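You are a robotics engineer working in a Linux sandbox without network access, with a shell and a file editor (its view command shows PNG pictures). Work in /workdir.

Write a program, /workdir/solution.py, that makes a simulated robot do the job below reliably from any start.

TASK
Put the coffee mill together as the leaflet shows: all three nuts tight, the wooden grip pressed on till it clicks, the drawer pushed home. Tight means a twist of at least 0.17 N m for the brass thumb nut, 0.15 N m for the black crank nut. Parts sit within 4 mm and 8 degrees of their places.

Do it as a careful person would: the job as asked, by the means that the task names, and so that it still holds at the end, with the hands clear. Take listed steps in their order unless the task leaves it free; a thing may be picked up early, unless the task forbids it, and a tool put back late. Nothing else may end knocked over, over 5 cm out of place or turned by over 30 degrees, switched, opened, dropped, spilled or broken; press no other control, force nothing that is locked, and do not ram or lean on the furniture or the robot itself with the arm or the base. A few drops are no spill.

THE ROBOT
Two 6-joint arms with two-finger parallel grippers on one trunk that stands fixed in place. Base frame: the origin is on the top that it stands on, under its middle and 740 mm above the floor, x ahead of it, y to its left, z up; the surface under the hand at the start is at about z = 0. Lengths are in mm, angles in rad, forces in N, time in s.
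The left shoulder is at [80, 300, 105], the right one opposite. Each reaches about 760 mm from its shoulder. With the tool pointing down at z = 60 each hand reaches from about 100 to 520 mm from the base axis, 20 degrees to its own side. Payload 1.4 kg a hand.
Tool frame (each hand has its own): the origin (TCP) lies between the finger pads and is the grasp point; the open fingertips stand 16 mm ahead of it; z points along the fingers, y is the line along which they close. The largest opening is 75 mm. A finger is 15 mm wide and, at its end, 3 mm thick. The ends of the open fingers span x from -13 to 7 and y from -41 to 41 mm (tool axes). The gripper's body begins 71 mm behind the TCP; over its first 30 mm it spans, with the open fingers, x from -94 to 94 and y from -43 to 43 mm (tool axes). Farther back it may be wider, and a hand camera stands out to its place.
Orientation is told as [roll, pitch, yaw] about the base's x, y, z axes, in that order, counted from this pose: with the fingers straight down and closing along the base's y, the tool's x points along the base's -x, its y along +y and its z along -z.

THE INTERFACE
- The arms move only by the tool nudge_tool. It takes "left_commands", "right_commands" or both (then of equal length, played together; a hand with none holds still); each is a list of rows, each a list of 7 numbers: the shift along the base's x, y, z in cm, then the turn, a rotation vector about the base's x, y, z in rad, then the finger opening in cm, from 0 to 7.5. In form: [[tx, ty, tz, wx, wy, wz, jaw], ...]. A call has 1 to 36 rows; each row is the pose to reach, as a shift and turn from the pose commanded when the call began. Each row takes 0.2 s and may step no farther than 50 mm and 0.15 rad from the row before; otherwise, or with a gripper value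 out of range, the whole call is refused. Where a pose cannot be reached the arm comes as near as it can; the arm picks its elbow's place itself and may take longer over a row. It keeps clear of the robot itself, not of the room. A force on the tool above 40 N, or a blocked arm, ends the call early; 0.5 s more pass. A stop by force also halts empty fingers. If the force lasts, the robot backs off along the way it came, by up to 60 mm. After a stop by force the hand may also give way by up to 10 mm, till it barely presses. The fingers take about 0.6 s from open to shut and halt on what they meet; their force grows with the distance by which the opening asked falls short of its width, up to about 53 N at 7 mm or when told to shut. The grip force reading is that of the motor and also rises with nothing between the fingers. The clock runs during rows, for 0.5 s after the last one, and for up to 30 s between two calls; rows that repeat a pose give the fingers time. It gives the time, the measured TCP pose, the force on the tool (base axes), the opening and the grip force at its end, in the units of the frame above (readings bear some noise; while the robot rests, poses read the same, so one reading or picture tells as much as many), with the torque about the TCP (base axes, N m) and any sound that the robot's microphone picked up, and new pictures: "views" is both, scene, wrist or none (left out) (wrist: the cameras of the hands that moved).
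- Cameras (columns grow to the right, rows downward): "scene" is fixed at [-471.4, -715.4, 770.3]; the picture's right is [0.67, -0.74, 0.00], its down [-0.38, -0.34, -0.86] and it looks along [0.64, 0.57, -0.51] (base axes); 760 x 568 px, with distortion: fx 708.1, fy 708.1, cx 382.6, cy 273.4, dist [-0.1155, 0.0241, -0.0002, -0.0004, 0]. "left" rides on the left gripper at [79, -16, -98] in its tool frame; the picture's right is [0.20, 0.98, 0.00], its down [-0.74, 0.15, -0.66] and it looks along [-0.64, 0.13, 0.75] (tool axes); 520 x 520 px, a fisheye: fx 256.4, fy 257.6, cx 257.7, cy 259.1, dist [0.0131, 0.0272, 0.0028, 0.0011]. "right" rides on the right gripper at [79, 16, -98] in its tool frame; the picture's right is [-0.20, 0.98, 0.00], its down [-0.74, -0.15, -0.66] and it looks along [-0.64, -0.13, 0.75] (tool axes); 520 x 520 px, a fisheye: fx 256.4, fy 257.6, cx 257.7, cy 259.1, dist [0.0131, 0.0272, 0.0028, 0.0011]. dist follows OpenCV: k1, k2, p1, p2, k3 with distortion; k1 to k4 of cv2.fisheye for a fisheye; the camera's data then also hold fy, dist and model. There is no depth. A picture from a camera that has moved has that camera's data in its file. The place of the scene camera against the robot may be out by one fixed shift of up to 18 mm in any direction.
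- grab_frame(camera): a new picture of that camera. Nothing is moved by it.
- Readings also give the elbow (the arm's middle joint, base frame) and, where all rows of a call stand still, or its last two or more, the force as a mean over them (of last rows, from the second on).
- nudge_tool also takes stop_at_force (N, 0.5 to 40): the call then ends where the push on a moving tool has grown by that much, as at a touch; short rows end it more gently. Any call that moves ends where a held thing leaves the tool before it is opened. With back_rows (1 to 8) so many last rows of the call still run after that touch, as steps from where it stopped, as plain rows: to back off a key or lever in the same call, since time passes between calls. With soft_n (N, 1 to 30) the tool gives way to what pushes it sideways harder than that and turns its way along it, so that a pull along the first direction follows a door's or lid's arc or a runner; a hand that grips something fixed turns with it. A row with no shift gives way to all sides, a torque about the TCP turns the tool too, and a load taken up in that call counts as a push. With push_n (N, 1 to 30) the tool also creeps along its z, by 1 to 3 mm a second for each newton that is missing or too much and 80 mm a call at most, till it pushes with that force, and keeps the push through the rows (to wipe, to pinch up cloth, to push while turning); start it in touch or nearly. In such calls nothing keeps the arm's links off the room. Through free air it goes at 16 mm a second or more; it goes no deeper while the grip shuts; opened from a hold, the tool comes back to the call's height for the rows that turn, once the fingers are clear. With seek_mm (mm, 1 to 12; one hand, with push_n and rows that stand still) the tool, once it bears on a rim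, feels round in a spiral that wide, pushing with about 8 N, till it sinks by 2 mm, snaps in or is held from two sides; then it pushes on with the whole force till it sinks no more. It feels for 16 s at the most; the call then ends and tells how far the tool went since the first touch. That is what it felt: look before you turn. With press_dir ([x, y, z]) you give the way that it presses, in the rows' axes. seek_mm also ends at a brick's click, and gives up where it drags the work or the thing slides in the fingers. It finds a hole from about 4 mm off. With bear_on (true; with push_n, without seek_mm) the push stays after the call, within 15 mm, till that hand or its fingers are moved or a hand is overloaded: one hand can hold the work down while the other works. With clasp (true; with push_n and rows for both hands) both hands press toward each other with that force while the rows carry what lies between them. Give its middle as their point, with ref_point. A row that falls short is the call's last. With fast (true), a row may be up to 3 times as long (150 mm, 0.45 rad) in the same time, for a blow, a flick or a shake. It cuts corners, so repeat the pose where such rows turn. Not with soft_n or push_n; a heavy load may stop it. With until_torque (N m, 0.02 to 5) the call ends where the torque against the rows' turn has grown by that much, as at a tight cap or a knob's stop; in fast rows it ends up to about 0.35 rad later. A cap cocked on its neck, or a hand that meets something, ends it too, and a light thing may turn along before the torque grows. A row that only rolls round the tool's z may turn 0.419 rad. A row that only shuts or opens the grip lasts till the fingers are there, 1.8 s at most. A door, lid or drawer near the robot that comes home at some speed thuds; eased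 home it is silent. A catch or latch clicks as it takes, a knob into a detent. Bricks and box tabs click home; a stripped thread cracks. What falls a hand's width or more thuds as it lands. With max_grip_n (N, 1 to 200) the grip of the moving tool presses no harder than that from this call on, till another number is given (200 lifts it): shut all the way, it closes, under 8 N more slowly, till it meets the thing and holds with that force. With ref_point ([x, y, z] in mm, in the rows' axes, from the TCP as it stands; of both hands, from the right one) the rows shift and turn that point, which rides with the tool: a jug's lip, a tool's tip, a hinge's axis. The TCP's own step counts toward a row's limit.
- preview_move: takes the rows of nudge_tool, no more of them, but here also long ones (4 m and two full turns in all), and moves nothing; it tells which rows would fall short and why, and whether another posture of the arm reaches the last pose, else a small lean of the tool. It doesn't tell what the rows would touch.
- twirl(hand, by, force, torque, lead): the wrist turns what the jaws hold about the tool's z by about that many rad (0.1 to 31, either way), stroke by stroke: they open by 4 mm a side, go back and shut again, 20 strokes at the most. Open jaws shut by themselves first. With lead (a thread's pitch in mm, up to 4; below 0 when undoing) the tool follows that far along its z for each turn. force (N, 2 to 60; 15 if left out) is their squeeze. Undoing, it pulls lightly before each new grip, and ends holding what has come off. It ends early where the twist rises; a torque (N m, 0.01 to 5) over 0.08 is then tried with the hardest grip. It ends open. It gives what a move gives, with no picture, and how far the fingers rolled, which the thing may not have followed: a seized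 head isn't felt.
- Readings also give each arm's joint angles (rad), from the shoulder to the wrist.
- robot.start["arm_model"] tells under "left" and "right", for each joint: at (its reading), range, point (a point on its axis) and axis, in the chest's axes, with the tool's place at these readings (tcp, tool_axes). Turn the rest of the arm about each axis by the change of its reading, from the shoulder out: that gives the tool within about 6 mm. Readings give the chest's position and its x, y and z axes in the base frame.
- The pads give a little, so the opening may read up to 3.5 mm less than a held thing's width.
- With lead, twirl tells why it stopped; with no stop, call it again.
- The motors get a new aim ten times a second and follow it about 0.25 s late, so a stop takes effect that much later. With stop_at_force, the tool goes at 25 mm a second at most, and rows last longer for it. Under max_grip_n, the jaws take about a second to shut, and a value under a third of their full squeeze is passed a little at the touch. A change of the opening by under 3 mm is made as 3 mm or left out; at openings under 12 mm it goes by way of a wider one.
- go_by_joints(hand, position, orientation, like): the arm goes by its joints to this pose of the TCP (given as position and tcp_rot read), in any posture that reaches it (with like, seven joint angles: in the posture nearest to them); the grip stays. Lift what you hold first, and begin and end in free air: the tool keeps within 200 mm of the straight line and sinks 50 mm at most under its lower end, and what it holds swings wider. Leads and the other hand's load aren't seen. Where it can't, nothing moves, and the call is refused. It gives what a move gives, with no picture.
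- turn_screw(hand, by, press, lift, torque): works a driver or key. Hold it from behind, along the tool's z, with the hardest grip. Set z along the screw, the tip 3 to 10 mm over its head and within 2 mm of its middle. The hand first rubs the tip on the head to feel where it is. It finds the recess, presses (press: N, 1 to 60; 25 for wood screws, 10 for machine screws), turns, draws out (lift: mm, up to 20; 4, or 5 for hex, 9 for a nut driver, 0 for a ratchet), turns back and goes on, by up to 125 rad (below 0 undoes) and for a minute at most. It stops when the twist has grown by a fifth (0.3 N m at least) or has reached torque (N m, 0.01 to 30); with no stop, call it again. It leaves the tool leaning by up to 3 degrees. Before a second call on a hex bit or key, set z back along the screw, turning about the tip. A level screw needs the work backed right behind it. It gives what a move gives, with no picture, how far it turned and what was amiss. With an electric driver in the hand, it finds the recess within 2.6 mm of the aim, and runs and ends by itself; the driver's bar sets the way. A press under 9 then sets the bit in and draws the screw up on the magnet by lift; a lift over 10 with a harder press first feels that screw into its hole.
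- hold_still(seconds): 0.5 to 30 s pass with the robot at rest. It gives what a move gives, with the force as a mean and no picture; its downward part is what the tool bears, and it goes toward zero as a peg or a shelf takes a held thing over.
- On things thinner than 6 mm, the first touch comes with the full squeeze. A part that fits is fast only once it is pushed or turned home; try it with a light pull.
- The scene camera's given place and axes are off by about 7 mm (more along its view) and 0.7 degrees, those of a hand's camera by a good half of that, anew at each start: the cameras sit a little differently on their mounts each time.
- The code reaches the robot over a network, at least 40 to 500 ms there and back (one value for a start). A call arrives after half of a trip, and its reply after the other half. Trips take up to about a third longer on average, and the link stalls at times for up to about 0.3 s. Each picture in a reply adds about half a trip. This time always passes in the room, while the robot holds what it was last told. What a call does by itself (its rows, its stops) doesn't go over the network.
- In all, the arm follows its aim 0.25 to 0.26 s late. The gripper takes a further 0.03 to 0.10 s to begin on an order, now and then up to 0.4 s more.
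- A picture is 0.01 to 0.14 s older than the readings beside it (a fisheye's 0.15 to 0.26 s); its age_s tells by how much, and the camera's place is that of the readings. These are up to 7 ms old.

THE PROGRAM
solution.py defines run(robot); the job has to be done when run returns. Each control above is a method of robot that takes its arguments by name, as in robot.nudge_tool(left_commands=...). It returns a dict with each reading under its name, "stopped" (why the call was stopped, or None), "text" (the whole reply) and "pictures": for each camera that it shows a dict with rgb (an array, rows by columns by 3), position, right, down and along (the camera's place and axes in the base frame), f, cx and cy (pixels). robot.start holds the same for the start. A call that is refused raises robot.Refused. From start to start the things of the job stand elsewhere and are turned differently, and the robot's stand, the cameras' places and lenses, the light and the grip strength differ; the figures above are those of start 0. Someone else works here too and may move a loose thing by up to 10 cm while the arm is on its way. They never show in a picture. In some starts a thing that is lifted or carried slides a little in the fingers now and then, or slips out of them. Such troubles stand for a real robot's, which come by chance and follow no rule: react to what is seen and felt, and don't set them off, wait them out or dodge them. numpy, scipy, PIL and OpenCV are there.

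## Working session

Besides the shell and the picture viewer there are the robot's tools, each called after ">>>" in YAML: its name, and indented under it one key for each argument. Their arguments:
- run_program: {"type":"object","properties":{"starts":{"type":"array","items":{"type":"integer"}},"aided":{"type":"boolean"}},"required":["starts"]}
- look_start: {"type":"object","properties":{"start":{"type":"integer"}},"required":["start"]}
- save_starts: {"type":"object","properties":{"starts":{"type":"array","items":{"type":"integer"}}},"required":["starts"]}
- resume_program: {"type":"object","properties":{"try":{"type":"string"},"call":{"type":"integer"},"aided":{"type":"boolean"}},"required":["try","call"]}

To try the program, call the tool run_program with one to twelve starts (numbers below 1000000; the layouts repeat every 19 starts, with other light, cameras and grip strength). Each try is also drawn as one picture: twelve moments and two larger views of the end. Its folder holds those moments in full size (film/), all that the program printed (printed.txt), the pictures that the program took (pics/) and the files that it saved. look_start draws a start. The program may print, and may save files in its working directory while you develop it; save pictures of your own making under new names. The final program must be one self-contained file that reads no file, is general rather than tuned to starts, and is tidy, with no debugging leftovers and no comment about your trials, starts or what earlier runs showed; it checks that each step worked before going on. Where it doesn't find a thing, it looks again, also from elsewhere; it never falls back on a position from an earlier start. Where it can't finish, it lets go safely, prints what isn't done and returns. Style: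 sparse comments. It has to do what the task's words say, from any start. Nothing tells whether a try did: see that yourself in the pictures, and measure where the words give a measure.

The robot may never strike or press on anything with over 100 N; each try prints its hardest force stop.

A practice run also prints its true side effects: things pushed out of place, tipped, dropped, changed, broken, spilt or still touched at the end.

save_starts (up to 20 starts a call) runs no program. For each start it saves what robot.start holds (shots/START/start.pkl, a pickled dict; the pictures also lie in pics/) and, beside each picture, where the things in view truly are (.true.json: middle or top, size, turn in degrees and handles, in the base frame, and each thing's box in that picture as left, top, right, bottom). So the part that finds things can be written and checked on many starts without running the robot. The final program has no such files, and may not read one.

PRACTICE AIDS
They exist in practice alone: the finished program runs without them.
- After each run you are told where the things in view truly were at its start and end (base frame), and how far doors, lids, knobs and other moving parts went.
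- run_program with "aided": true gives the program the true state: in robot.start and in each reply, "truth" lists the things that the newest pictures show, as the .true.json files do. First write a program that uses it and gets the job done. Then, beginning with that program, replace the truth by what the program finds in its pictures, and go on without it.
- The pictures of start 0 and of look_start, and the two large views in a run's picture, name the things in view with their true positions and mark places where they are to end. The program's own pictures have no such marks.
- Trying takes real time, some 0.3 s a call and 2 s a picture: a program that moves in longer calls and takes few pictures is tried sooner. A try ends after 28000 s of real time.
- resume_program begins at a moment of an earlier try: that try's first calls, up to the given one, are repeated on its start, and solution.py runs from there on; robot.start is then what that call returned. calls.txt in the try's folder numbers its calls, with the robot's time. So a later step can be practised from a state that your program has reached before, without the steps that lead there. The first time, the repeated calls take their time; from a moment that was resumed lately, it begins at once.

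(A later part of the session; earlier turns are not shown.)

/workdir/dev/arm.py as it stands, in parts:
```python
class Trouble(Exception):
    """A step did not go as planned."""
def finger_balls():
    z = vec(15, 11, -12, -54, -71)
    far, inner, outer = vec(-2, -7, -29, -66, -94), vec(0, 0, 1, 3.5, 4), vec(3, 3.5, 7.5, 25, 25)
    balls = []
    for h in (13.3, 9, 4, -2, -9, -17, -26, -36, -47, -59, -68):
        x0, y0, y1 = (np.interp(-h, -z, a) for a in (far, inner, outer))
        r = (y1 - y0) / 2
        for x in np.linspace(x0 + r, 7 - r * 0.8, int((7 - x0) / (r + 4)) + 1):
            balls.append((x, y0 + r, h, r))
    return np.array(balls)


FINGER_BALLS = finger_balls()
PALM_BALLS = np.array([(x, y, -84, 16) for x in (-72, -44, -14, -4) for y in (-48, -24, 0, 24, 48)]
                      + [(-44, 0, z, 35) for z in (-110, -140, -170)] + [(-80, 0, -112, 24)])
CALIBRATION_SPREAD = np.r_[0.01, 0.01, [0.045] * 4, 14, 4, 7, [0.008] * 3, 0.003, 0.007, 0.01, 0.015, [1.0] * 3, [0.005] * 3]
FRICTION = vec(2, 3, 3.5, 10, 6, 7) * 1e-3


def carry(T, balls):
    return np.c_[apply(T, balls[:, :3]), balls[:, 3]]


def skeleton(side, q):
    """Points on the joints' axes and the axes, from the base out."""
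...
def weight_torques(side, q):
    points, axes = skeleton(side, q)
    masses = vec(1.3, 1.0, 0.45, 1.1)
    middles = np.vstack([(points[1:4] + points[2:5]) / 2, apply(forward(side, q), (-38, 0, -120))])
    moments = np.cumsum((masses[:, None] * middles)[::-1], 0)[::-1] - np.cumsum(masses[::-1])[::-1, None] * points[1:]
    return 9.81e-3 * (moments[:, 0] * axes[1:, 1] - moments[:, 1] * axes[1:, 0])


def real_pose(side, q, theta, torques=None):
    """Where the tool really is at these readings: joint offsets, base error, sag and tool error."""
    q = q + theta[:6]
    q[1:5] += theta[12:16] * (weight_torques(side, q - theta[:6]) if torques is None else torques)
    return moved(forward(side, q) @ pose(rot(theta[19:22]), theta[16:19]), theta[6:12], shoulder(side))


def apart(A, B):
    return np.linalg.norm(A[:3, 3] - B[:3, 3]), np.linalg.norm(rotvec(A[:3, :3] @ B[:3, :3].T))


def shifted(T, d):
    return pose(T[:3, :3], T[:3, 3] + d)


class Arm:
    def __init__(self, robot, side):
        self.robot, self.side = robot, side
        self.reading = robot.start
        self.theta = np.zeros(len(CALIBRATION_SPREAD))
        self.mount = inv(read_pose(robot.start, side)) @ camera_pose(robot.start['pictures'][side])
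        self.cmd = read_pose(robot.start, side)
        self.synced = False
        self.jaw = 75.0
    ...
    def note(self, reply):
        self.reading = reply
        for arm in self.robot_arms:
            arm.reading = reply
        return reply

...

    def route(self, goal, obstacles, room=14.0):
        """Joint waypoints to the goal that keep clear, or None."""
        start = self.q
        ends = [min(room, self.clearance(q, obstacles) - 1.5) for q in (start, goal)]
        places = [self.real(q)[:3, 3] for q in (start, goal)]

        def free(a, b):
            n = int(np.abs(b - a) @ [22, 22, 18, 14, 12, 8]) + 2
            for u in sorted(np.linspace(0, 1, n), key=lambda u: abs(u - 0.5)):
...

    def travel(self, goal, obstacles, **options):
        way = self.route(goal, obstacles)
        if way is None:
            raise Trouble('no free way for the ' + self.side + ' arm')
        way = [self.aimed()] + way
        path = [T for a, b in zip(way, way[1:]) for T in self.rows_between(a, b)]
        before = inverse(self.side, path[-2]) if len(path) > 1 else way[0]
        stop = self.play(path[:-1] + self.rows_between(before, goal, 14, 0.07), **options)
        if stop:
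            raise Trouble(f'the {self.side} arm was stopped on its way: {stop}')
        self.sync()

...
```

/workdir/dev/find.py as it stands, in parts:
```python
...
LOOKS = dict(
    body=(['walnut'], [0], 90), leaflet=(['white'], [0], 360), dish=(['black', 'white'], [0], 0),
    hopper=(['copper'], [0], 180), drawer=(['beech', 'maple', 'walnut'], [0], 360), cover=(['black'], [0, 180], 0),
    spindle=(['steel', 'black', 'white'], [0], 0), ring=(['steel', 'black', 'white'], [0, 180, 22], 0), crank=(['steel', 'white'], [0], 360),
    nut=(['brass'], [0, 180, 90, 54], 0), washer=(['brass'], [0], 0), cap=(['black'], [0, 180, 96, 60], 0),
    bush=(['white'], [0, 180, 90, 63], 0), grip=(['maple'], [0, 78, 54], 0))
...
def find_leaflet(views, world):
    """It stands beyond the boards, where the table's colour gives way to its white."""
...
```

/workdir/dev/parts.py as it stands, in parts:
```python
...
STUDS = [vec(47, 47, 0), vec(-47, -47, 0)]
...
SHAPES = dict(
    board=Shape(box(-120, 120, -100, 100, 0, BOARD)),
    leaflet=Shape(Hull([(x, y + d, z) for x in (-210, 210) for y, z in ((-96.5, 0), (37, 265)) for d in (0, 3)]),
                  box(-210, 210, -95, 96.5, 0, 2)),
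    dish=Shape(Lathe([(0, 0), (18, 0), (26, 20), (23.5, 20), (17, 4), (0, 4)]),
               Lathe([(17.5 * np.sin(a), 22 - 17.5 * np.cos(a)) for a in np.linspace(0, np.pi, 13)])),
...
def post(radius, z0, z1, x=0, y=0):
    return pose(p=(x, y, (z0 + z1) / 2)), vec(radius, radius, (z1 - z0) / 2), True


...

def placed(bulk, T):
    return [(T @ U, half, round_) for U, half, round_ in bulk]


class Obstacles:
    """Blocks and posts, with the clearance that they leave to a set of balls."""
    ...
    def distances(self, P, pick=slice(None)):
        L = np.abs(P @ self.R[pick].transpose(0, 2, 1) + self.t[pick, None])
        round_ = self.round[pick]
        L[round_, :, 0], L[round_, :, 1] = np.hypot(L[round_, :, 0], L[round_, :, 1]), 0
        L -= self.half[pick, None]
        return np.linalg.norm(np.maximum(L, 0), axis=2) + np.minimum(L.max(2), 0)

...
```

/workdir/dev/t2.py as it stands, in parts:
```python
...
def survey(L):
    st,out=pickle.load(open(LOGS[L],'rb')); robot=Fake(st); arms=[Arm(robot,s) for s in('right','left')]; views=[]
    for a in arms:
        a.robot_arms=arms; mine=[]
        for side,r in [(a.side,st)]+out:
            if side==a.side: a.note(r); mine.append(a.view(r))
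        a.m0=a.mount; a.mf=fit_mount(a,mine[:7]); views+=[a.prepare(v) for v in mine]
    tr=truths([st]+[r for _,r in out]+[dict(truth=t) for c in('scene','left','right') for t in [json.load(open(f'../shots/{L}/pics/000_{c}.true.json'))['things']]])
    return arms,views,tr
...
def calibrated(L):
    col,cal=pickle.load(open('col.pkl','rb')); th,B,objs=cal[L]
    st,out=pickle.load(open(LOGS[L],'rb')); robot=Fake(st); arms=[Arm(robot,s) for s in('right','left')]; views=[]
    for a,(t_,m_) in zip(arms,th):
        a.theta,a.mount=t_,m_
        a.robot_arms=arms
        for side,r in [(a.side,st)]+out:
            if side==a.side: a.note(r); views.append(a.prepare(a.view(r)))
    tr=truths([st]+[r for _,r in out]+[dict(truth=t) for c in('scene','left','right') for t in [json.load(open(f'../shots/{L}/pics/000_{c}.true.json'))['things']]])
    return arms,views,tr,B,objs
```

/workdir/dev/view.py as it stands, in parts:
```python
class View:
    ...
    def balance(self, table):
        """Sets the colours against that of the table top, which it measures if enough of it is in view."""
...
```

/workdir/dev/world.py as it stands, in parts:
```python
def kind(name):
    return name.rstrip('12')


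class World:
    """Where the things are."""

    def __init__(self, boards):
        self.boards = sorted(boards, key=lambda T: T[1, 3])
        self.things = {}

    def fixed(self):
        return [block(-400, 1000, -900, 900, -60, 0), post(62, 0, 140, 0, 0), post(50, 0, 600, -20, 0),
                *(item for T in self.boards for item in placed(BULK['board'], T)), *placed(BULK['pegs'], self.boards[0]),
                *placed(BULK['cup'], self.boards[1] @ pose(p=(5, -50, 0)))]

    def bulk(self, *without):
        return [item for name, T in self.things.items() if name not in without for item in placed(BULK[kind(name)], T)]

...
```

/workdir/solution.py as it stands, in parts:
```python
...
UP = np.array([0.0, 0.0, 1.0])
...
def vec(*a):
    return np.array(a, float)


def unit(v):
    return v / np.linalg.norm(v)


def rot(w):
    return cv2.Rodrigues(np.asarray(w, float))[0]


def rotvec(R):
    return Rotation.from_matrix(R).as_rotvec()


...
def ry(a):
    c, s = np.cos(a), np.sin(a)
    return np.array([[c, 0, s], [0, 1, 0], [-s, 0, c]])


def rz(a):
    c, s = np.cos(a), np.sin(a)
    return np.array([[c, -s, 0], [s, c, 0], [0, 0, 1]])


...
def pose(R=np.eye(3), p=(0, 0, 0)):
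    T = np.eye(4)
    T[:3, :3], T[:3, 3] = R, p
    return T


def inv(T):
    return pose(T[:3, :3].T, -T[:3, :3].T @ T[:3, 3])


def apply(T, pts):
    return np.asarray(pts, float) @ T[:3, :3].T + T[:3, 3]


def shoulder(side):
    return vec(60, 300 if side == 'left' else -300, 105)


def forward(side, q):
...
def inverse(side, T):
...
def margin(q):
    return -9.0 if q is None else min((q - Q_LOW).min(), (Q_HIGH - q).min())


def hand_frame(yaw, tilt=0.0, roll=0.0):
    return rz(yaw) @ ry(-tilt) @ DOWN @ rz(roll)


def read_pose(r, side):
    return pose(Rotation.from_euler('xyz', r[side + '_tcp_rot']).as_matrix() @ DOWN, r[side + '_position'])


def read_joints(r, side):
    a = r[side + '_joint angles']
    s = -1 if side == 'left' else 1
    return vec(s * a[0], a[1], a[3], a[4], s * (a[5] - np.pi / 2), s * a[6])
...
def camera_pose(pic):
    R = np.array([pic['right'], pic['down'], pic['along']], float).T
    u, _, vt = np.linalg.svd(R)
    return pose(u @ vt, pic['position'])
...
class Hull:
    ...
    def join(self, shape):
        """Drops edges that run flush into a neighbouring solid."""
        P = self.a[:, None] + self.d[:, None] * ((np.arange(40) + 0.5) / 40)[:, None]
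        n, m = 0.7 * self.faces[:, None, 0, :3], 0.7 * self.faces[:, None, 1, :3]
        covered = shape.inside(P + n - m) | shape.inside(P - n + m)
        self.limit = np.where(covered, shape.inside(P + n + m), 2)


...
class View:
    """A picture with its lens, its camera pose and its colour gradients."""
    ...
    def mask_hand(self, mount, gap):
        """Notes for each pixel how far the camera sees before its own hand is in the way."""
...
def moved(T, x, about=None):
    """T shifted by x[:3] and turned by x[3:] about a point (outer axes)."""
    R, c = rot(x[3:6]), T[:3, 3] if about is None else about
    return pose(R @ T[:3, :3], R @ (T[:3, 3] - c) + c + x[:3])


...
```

```bash
cd /workdir/dev
python - <<'E'
s=open('arm.py').read()
a=s.index('class Arm:')
head=s[:a].replace("z = vec(15, 11, -12, -54, -71)","z = vec(16, 11, -12, -54, -71)").replace("for h in (13.3, 9, 4,","for h in (14.3, 9.5, 4,").replace("FRICTION = vec(2, 3, 3.5, 10, 6, 7) * 1e-3\n","")
s=head+'''def change(A, B):
    return np.r_[B[:3, 3] - A[:3, 3], rotvec(B[:3, :3] @ A[:3, :3].T)]


class Arm:
    """One arm. All moves are made as changes from where the tool is read to be."""

    def __init__(self, robot, side, readings):
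        self.robot, self.side, self.readings = robot, side, readings
        self.theta = np.zeros(len(CALIBRATION_SPREAD))
        self.mount = inv(read_pose(readings, side)) @ camera_pose(readings['pictures'][side])
        self.table = np.log([102, 125, 106])
        self.jaw = 75.0
        self.held, self.grasp = None, np.eye(4)
        eye = self.mount[:3, 3]
        self.palm = np.vstack([PALM_BALLS, [(*(eye + [4, 0, -8]), 22), (45, eye[1] * 0.7, -120, 12), (15, eye[1] * 0.4, -125, 12)]])

    def get(self, name):
        return self.readings[f'{self.side}_{name}']

    @property
    def q(self):
        q = inverse(self.side, read_pose(self.readings, self.side))
        return read_joints(self.readings, self.side) if q is None else q

    @property
    def tool(self):
        return self.real(self.q)

    @property
    def gap(self):
        return self.get('finger_gap')

    def real(self, q):
        return real_pose(self.side, q, self.theta)

    def solve(self, T):
        """Joint readings at which the tool really is at T, or None."""
        th = self.theta
        base = moved(np.eye(4), th[6:12], shoulder(self.side))
        q = inverse(self.side, inv(base) @ T @ inv(pose(rot(th[19:22]), th[16:19])))
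        if q is None:
            return None
        q = q - th[:6]
        q[1:5] -= th[12:16] * weight_torques(self.side, q)
        return q

    def hand_balls(self, T, gap):
        one = FINGER_BALLS + [0, gap / 2, 0, 0]
        return carry(T, np.vstack([one, one * [1, -1, 1, 1], self.palm]))

    def link_balls(self, q):
        p = skeleton(self.side, q)[0]
        return np.c_[np.vstack([np.linspace(p[2], p[3], 6), p[4:]]), [52, 42, 36, 34, 36, 42, 42]]

    def body_clearance(self, q, hand, obstacles):
        """How far the links keep from the obstacles, and the hand from its own arm."""
        p = skeleton(self.side, q)[0]
        spine = np.vstack([np.linspace(p[0] - [0, 0, 90], p[0], 4), np.linspace(p[1], p[2], 8)[:-2]])
        own = np.linalg.norm(hand[:, None, :3] - spine, axis=2) - hand[:, 3:] - np.r_[[52] * 5, [40] * 5]
        return min(own.min(), obstacles.clearance(self.link_balls(q)))

    def clearance(self, q, obstacles):
        T = self.real(q)
        hand = self.hand_balls(T, self.gap if self.held else self.jaw)
        if self.held:
            hand = np.vstack([hand, carry(T @ inv(self.grasp), load_balls(kind(self.held)))])
        return min(obstacles.clearance(hand), self.body_clearance(q, hand, obstacles))

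    def as_obstacles(self):
        p = skeleton(self.side, self.q)[0]
        hand = [*self.palm[[0, 4, 15, 19]], *self.palm[20:25], (-28, 0, -48, 42), (-8, 0, -15, 26), (0, 0, 4, 16)]
        balls = np.vstack([np.c_[np.linspace(p[1], p[2], 6), [44] * 6], self.link_balls(self.q), carry(self.tool, np.array(hand))])
        return [post(r, z - r, z + r, x, y) for x, y, z, r in balls] + [post(55, 0, 150, *p[0, :2])]

    def play(self, changes, jaws=None, **options):
        """Runs changes of the commanded pose as rows. Returns why it stopped early, or None."""
        jaws = [self.jaw] * len(changes) if jaws is None else jaws
        before = np.zeros(6)
        for first in range(0, len(changes), 36):
            rows = [[*map(float, (x[:3] - before[:3]) / 10), *map(float, rotvec(rot(x[3:]) @ rot(-before[3:]))), float(np.clip(jaw, 0, 75) / 10)]
                    for x, jaw in zip(changes[first:first + 36], jaws[first:])]
            reply = self.robot.nudge_tool(**{self.side + '_commands': rows}, **options)
            self.readings.update(reply)
            if reply['stopped'] or any('out of reach' in key for key in reply):
                return reply['stopped'] or 'out of reach'
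            before = changes[first + len(rows) - 1]
        return None

    def step_to(self, T, start=None):
        """The change of the commanded pose that takes the tool to T."""
        ends = [self.q if start is None else self.solve(start), self.solve(T)]
        if min(map(margin, ends)) < -0.04:
            raise Trouble(f'the {self.side} arm cannot reach there')
        return change(*(forward(self.side, q) for q in ends))

    def slide(self, x, stride=10.0, **options):
        n = int(max(np.linalg.norm(x[:3]) / stride, np.linalg.norm(x[3:]) * 120 / stride)) + 1
        return self.play([x * k / n for k in range(1, n + 1)], **options)

    def line(self, T, stride=10.0, **options):
        stop = self.slide(self.step_to(T), stride, **options)
        if stop:
            raise Trouble(f'the {self.side} hand was stopped: {stop}')

    def settle(self, T, near=0.35, tries=5):
        for k in range(tries):
            far, angle = apart(self.tool, T)
            if far < near and angle < 0.012 + near / 100:
                break
            if self.slide(self.step_to(T) * (1 if k < 2 else 0.7)):
                raise Trouble(f'the {self.side} hand met something')

    def set_jaw(self, opening, force=None):
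        self.jaw = opening
        self.play([np.zeros(6)] * 2, **({'max_grip_n': force} if force else {}))

    def rows_between(self, q0, q1, stride=35.0, swing=0.13):
        n = 1
        while True:
            path = [forward(self.side, q) for q in np.linspace(q0, q1, n + 1)]
            worst = max(max(d / stride, a / swing) for d, a in map(apart, path, path[1:]))
            if worst <= 1:
                return path[1:]
            n = max(n + 1, int(n * worst))

'''+s[s.index('    def route('):s.index('    def travel(')]+'''    def travel(self, goal, obstacles):
        way = self.route(goal, obstacles)
        if way is None:
            raise Trouble(f'there is no free way for the {self.side} arm')
        way = [self.q] + way
        path = [T for a, b in zip(way, way[1:]) for T in self.rows_between(a, b)]
        last = inverse(self.side, path[-2]) if len(path) > 1 else None
        path = path[:-1] + self.rows_between(way[-2] if last is None else last, goal, 12, 0.06)
        stop = self.play([change(forward(self.side, way[0]), T) for T in path])
        if stop:
            raise Trouble(f'the {self.side} arm was stopped on its way: {stop}')

    def snap(self):
        self.play([np.zeros(6)] * 2, views='wrist')
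        return self.view()

    def view(self):
        view = View(self.readings['pictures'][self.side], self.tool @ self.mount)
        view.arm, view.q, view.gap = self, self.q, self.gap
        return view

    def prepare(self, view):
        view.C = self.real(view.q) @ self.mount
        view.mask_hand(self.mount, view.gap)
        self.table = view.balance(self.table)
        return view

    def picture(self):
        return self.prepare(self.snap())
'''
open('arm.py','w').write(s)
s=open('world.py').read()
s=s.replace('''def kind(name):
    return name.rstrip('12')


''','')
s=s.replace("        self.things = {}\n","        self.things = {}\n        self.fitted = {}\n")
s+='''
    def put_mill(self, T):
        self.things['body'] = T
        for name, seat in self.fitted.items():
            self.things[name] = T @ seat

    def mark_fitted(self, name, T):
        self.fitted[name], self.things[name] = inv(self.things['body']) @ T, T
'''
open('world.py','w').write(s)
s=open('parts.py').read()
s=s.replace("def placed(bulk, T):",'''def kind(name):
    return name.rstrip('12')


@lru_cache(None)
def load_balls(name):
    """Small balls that cover a carried thing's corners."""
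    corners = np.unique(np.rint(SHAPES[name].corners / 7), axis=0, return_index=True)[1]
    return np.c_[SHAPES[name].corners[corners], np.full(len(corners), 1.5)]


def placed(bulk, T):''')
open('parts.py','w').write(s)
s=open('t2.py').read()
s=s.replace("arms=[Arm(robot,s) for s in('right','left')]","rd=dict(st); arms=[Arm(robot,s,rd) for s in('right','left')]").replace("a.note(r); mine.append(a.view(r))","rd.update(r); mine.append(a.view())").replace("a.note(r); views.append(a.prepare(a.view(r)))","rd.update(r); views.append(a.prepare(a.view()))")
open('t2.py','w').write(s)
E
cat > plan.py <<'E'
Grasp = namedtuple('Grasp', 'pose width cost')
Plan = namedtuple('Plan', 'arm grasp pick place cost')

# Where a part is taken: the point between the pads, its width there, and the headings of the hand (degrees).
HOLDS = dict(
    ring=[((0, 0, 11), 43.4, [0])], spindle=[((0, 0, 68), 9.8, [0]), ((0, 0, 80), 9.8, [0])],
    hopper=[((0, 0, 47), 60.4, range(0, 180, 15))], nut=[((0, 0, 13), 24.8, [0])], bush=[((0, 0, 13), 23.9, [0])],
    cover=[((0, 0, 9), 35.4, [0])], washer=[((0, 0, 1.4), 21.5, [0])], cap=[((0, 0, 15.3), 28, [0])],
    grip=[((0, 0, 24), 28.8, [0])], crank=[((x, 0, 7), 11.4, [0, 180]) for x in (24, 36)],
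    drawer=[((0, y, 26), 55.4, [90, 270]) for y in (14, 24)])
ROUND = np.radians(np.arange(0, 360, 10))


def turns(name):
    """Turns about its z that leave a part as it is."""
    return {0: ROUND, 180: [0, np.pi], 360: [0]}[LOOKS[name][2]]


def grasps(name, tilts=range(-50, 71, 10)):
    found = []
    for point, width, headings in HOLDS[name]:
        for heading in headings:
            for tilt in tilts:
                R = hand_frame(np.radians(heading), np.radians(tilt))
                for depth in (4, 8, 11):
                    G = pose(R, point - R @ vec(-1 + depth * tilt / 150, 0, depth))
                    found.append(Grasp(G, width, (tilt / 40) ** 2 + (depth / 11) ** 2))
    return found


def opened(width, room=7):
    return min(width + 2 * room, 75)


def strain(arm, T, gaps, obstacles, least=1.0):
    """A cost for having the hand at T, or None where it cannot be."""
    q = arm.solve(T)
    if margin(q) < 0.05:
        return None
    hand = np.vstack([arm.hand_balls(T, gap) for gap in gaps])
    clear = obstacles.clearance(hand, 12.0)
    if clear < least or arm.body_clearance(q, hand, obstacles) < 8:
        return None
    return 0.5 * np.exp((least - clear) / 2.5) + np.exp((0.05 - margin(q)) / 0.08) + 0.08 * q[5] ** 2 + 0.1 * q[4] ** 2


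def total(costs):
    """The sum of costs that are worked out one by one; None as soon as one is."""
    result = 0
    for cost in costs:
        if cost is None:
            return None
        result += cost
    return result


def backed(T, by):
    return T @ pose(p=(0, 0, -by))


def cheapest(options, cost):
    rated = [(c, k) for k, c in enumerate(map(cost, options)) if c is not None]
    return (min(rated)[0], options[min(rated)[1]]) if rated else (None, None)


def spun(name, T, G):
    return [T @ pose(rz(turn)) @ G for turn in turns(name)]


def pick_cost(arm, T, width, obstacles):
    if T[2, 2] > -0.55:
        return None
    gap = opened(width)
    stages = [(T, [gap, width], 1.2), (backed(T, 18), [gap], 2), (backed(T, 40), [gap], 4), (shifted(T, 35 * UP), [width], 3)]
    return total(strain(arm, U, gaps, obstacles, least) for U, gaps, least in stages)


def place_cost(arm, T, width, obstacles, way):
    """`way` leads from the part's seat out into free air."""
    gap = opened(width, 4)
    stages = [(T, [width, gap], 0.6), (shifted(T, way), [width], 3), (shifted(T, way / 2), [width], 1.5),
              (shifted(T, 30 * UP), [gap], 1.5)]
    return total(strain(arm, U, gaps, obstacles, least) for U, gaps, least in stages)


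def plan_carry(arms, name, start, goals, obstacles, way, choices=None, extra=None):
    """The cheapest way to take a part from its start to one of the goals in one go, or None."""
    best = None
    for grasp in sorted(choices or grasps(name), key=lambda g: g.cost):
        for arm in arms:
            if best and grasp.cost > best.cost - 0.6:
                return best
            pick, at = cheapest(spun(name, start, grasp.pose), lambda T: pick_cost(arm, T, grasp.width, obstacles[arm]))
            if pick is None or best and grasp.cost + pick > best.cost:
                continue
            ends = [T for goal in goals for T in spun(name, goal, grasp.pose)]
            place, to = cheapest(ends, lambda T: total(f() for f in (
                lambda: place_cost(arm, T, grasp.width, obstacles[arm], way), lambda: extra(arm, T, grasp) if extra else 0)))
            if place is not None and (best is None or grasp.cost + pick + place < best.cost):
                best = Plan(arm, grasp, at, to, grasp.cost + pick + place)
    return best


def look_poses(arm, point, obstacles, far=165.0):
    """Joint readings from which the hand's camera sees a point clear of the fingers, easiest first."""
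    found = []
    outward = np.arctan2(*(point - shoulder(arm.side))[1::-1])
    for reach in (far, far + 40, far + 90):
        for tilt in (0, 15, 30, 45):
            for swing in (0, -30, 30, -60, 60, -95, 95):
                for angle in (8, 24):
                    R = hand_frame(outward + np.radians(swing), np.radians(tilt))
                    T = pose(R, point - R @ (arm.mount[:3, 3] + reach * ry(-np.radians(angle))[:, 2]))
                    cost, eye = strain(arm, T, [75], obstacles, 14), apply(T, arm.mount[:3, 3])
                    if cost is not None:
                        hidden = obstacles.distances(np.linspace(point + unit(eye - point) * 25, eye, 16)).min() < 6
                        found.append((cost + (reach - far) / 60 + (tilt + angle - 20) ** 2 / 2500 + 3 * hidden, arm.solve(T), eye))
    return sorted(found, key=lambda f: f[0])
E
cat > t9.py <<'E'
from t2 import *
SEAT=dict(ring=(83.9,14),spindle=(59,52),hopper=(83.3,95),nut1=(88.6,20),nut2=(88.6,20),bush=(125.3,52),cover=(135.4,42),crank=(147.3,30),washer=(161,18),cap=(162.3,18),grip=(158.3,25))
for L in map(int,sys.argv[1:]):
    arms,views,tr,B,objs=calibrated(L); w=World(B); w.things['leaflet']=find_leaflet(views,w).pose; n=0
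    for k,T in objs:
        if k=='nut': n+=1; k+=str(n)
        w.things[k]=T
    obs=lambda *no:{a:Obstacles(w.fixed()+w.bulk(*no)) for a in arms}; body=w.things['body']; print(L,body[:2,3].astype(int),end=' ')
    for name,(z,up) in SEAT.items():
        goal=body@pose(p=(0,0,z))
        if name=='hopper': goal=goal@pose(rz(np.pi/4))
        if kind(name)=='nut': goal=goal@pose(p=STUDS[int(name[3])-1])
        if name=='grip': goal=goal@pose(p=(85.2,0,0))
        o=obs(name); t0=time.time(); out=[]
        for a in arms:
            best=None
            for g in sorted(grasps(kind(name),range(-20,61,10)),key=lambda g:g.cost):
                c,T=cheapest(spun(kind(name),goal,g.pose),lambda T:place_cost(a,T,g.width,o[a],UP*up))
                if c is not None: best=int(round(np.degrees(np.arccos(-T[2,2])))); break
            out.append('--' if best is None else str(best))
        print(name[:3],'/'.join(out),end=' | '); w.mark_fitted(name,goal)
    print()
E
export OMP_NUM_THREADS=1; (python t9.py 15 0 4 7 > /tmp/o1 2>&1 &  python t9.py 9 10 11 3 > /tmp/o2 2>&1; wait); cat /tmp/o1 /tmp/o2 | head -40
```

```text
15 [351  10] rin 10/10 | spi 20/20 | hop 30/30 | nut 10/0 | nut 10/20 | bus --/-- | cov 20/20 | cra 30/20 | was 30/20 | cap 30/20 | gri 40/20 | 
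0 [276  27] rin 0/0 | spi 20/10 | hop 30/20 | nut 0/0 | nut 10/0 | bus --/-- | cov 20/10 | cra 20/20 | was 20/20 | cap 20/20 | gri 20/30 | 
4 [325 139] rin 50/0 | spi 30/10 | hop 40/20 | nut 30/0 | nut 30/0 | bus --/-- | cov 40/10 | cra 30/10 | was 40/20 | cap 40/10 | gri 30/20 | 
7 [311 169] rin 50/0 | spi 40/10 | hop 40/20 | nut 30/0 | nut 40/0 | bus --/-- | cov 40/10 | cra 40/10 | was 40/20 | cap 40/20 | gri 30/20 | 
9 [207 122] rin 10/0 | spi 20/10 | hop 30/20 | nut 10/0 | nut 20/0 | bus --/-- | cov 30/20 | cra 20/10 | was 30/20 | cap 30/20 | gri 20/20 | 
10 [310 -31] rin 10/0 | spi 20/10 | hop 30/30 | nut 10/20 | nut 10/0 | bus --/-- | cov 20/20 | cra 20/20 | was 30/20 | cap 20/20 | gri 20/30 | 
11 [298  65] rin 10/0 | spi 20/10 | hop 30/20 | nut 0/0 | nut 30/0 | bus --/-- | cov 20/20 | cra 30/20 | was 30/20 | cap 30/20 | gri 20/20 | 
3 [266  75] rin 10/0 | spi 20/10 | hop 30/20 | nut 10/0 | nut 20/0 | bus --/-- | cov 20/10 | cra 20/10 | was 30/10 | cap 30/20 | gri 20/20 | 
```

```bash
cd /workdir && ls -la dev && wc -l dev/*.py
```

```text
total 8304
drwxr-xr-x 3 agent agent    4096 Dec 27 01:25 .
drwxr-xr-x 7 agent agent    4096 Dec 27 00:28 ..
-rw-r--r-- 1 agent agent   11269 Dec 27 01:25 arm.py
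-rw-r--r-- 1 agent agent    3434 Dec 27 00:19 ba.py
-rw-r--r-- 1 agent agent    5035 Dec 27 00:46 calib.py
-rw-r--r-- 1 agent agent    1481 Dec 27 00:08 cam.py
-rw-r--r-- 1 agent agent 7432835 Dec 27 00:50 col.pkl
-rw-r--r-- 1 agent agent    1552 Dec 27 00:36 ex4.py
-rw-r--r-- 1 agent agent    1499 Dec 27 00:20 fb.py
-rw-r--r-- 1 agent agent    9576 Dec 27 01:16 find.py
-rw-r--r-- 1 agent agent    3581 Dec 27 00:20 finger.pkl
-rw-r--r-- 1 agent agent    2799 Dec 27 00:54 kin.py
-rw-r--r-- 1 agent agent      56 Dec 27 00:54 modules.txt
-rw-r--r-- 1 agent agent     858 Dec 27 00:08 mont.py
-rw-r--r-- 1 agent agent    2825 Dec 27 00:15 objs0.pkl
-rw-r--r-- 1 agent agent    2039 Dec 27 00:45 off.py
drwxr-xr-x 2 agent agent    4096 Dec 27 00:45 old
-rw-r--r-- 1 agent agent    6384 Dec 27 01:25 parts.py
-rw-r--r-- 1 agent agent    5257 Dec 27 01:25 plan.py
-rw-r--r-- 1 agent agent    5817 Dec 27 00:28 shp.py
-rw-r--r-- 1 agent agent    7143 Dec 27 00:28 solids.py
-rw-r--r-- 1 agent agent     802 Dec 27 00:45 t1.py
-rw-r--r-- 1 agent agent    1931 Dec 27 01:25 t2.py
-rw-r--r-- 1 agent agent    3220 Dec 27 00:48 t3.py
-rw-r--r-- 1 agent agent     696 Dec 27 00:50 t4.py
-rw-r--r-- 1 agent agent     736 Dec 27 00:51 t5.py
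-rw-r--r-- 1 agent agent    1329 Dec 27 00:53 t6.py
-rw-r--r-- 1 agent agent    1856 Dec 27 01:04 t7.py
-rw-r--r-- 1 agent agent     767 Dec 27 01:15 t8.py
-rw-r--r-- 1 agent agent    1316 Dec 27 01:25 t9.py
-rw-r--r-- 1 agent agent    1934 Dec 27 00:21 tools.py
-rw-r--r-- 1 agent agent    8090 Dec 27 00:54 view.py
-rw-r--r-- 1 agent agent    3209 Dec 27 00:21 wb.py
-rw-r--r-- 1 agent agent  128032 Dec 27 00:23 wb0.pkl
-rw-r--r-- 1 agent agent  378924 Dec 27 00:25 wb1.pkl
-rw-r--r-- 1 agent agent  376332 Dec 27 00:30 wb2.pkl
-rw-r--r-- 1 agent agent    1405 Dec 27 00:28 wb2.py
-rw-r--r-- 1 agent agent    1979 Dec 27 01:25 world.py
  258 dev/arm.py
   57 dev/ba.py
  108 dev/calib.py
   37 dev/cam.py
   25 dev/ex4.py
   31 dev/fb.py
  179 dev/find.py
  111 dev/kin.py
   18 dev/mont.py
   32 dev/off.py
  115 dev/parts.py
  118 dev/plan.py
   52 dev/shp.py
  147 dev/solids.py
   10 dev/t1.py
   28 dev/t2.py
   52 dev/t3.py
   13 dev/t4.py
   13 dev/t5.py
   20 dev/t6.py
   22 dev/t7.py
    9 dev/t8.py
   22 dev/t9.py
   36 dev/tools.py
  157 dev/view.py
   53 dev/wb.py
   22 dev/wb2.py
   41 dev/world.py
 1786 total
```

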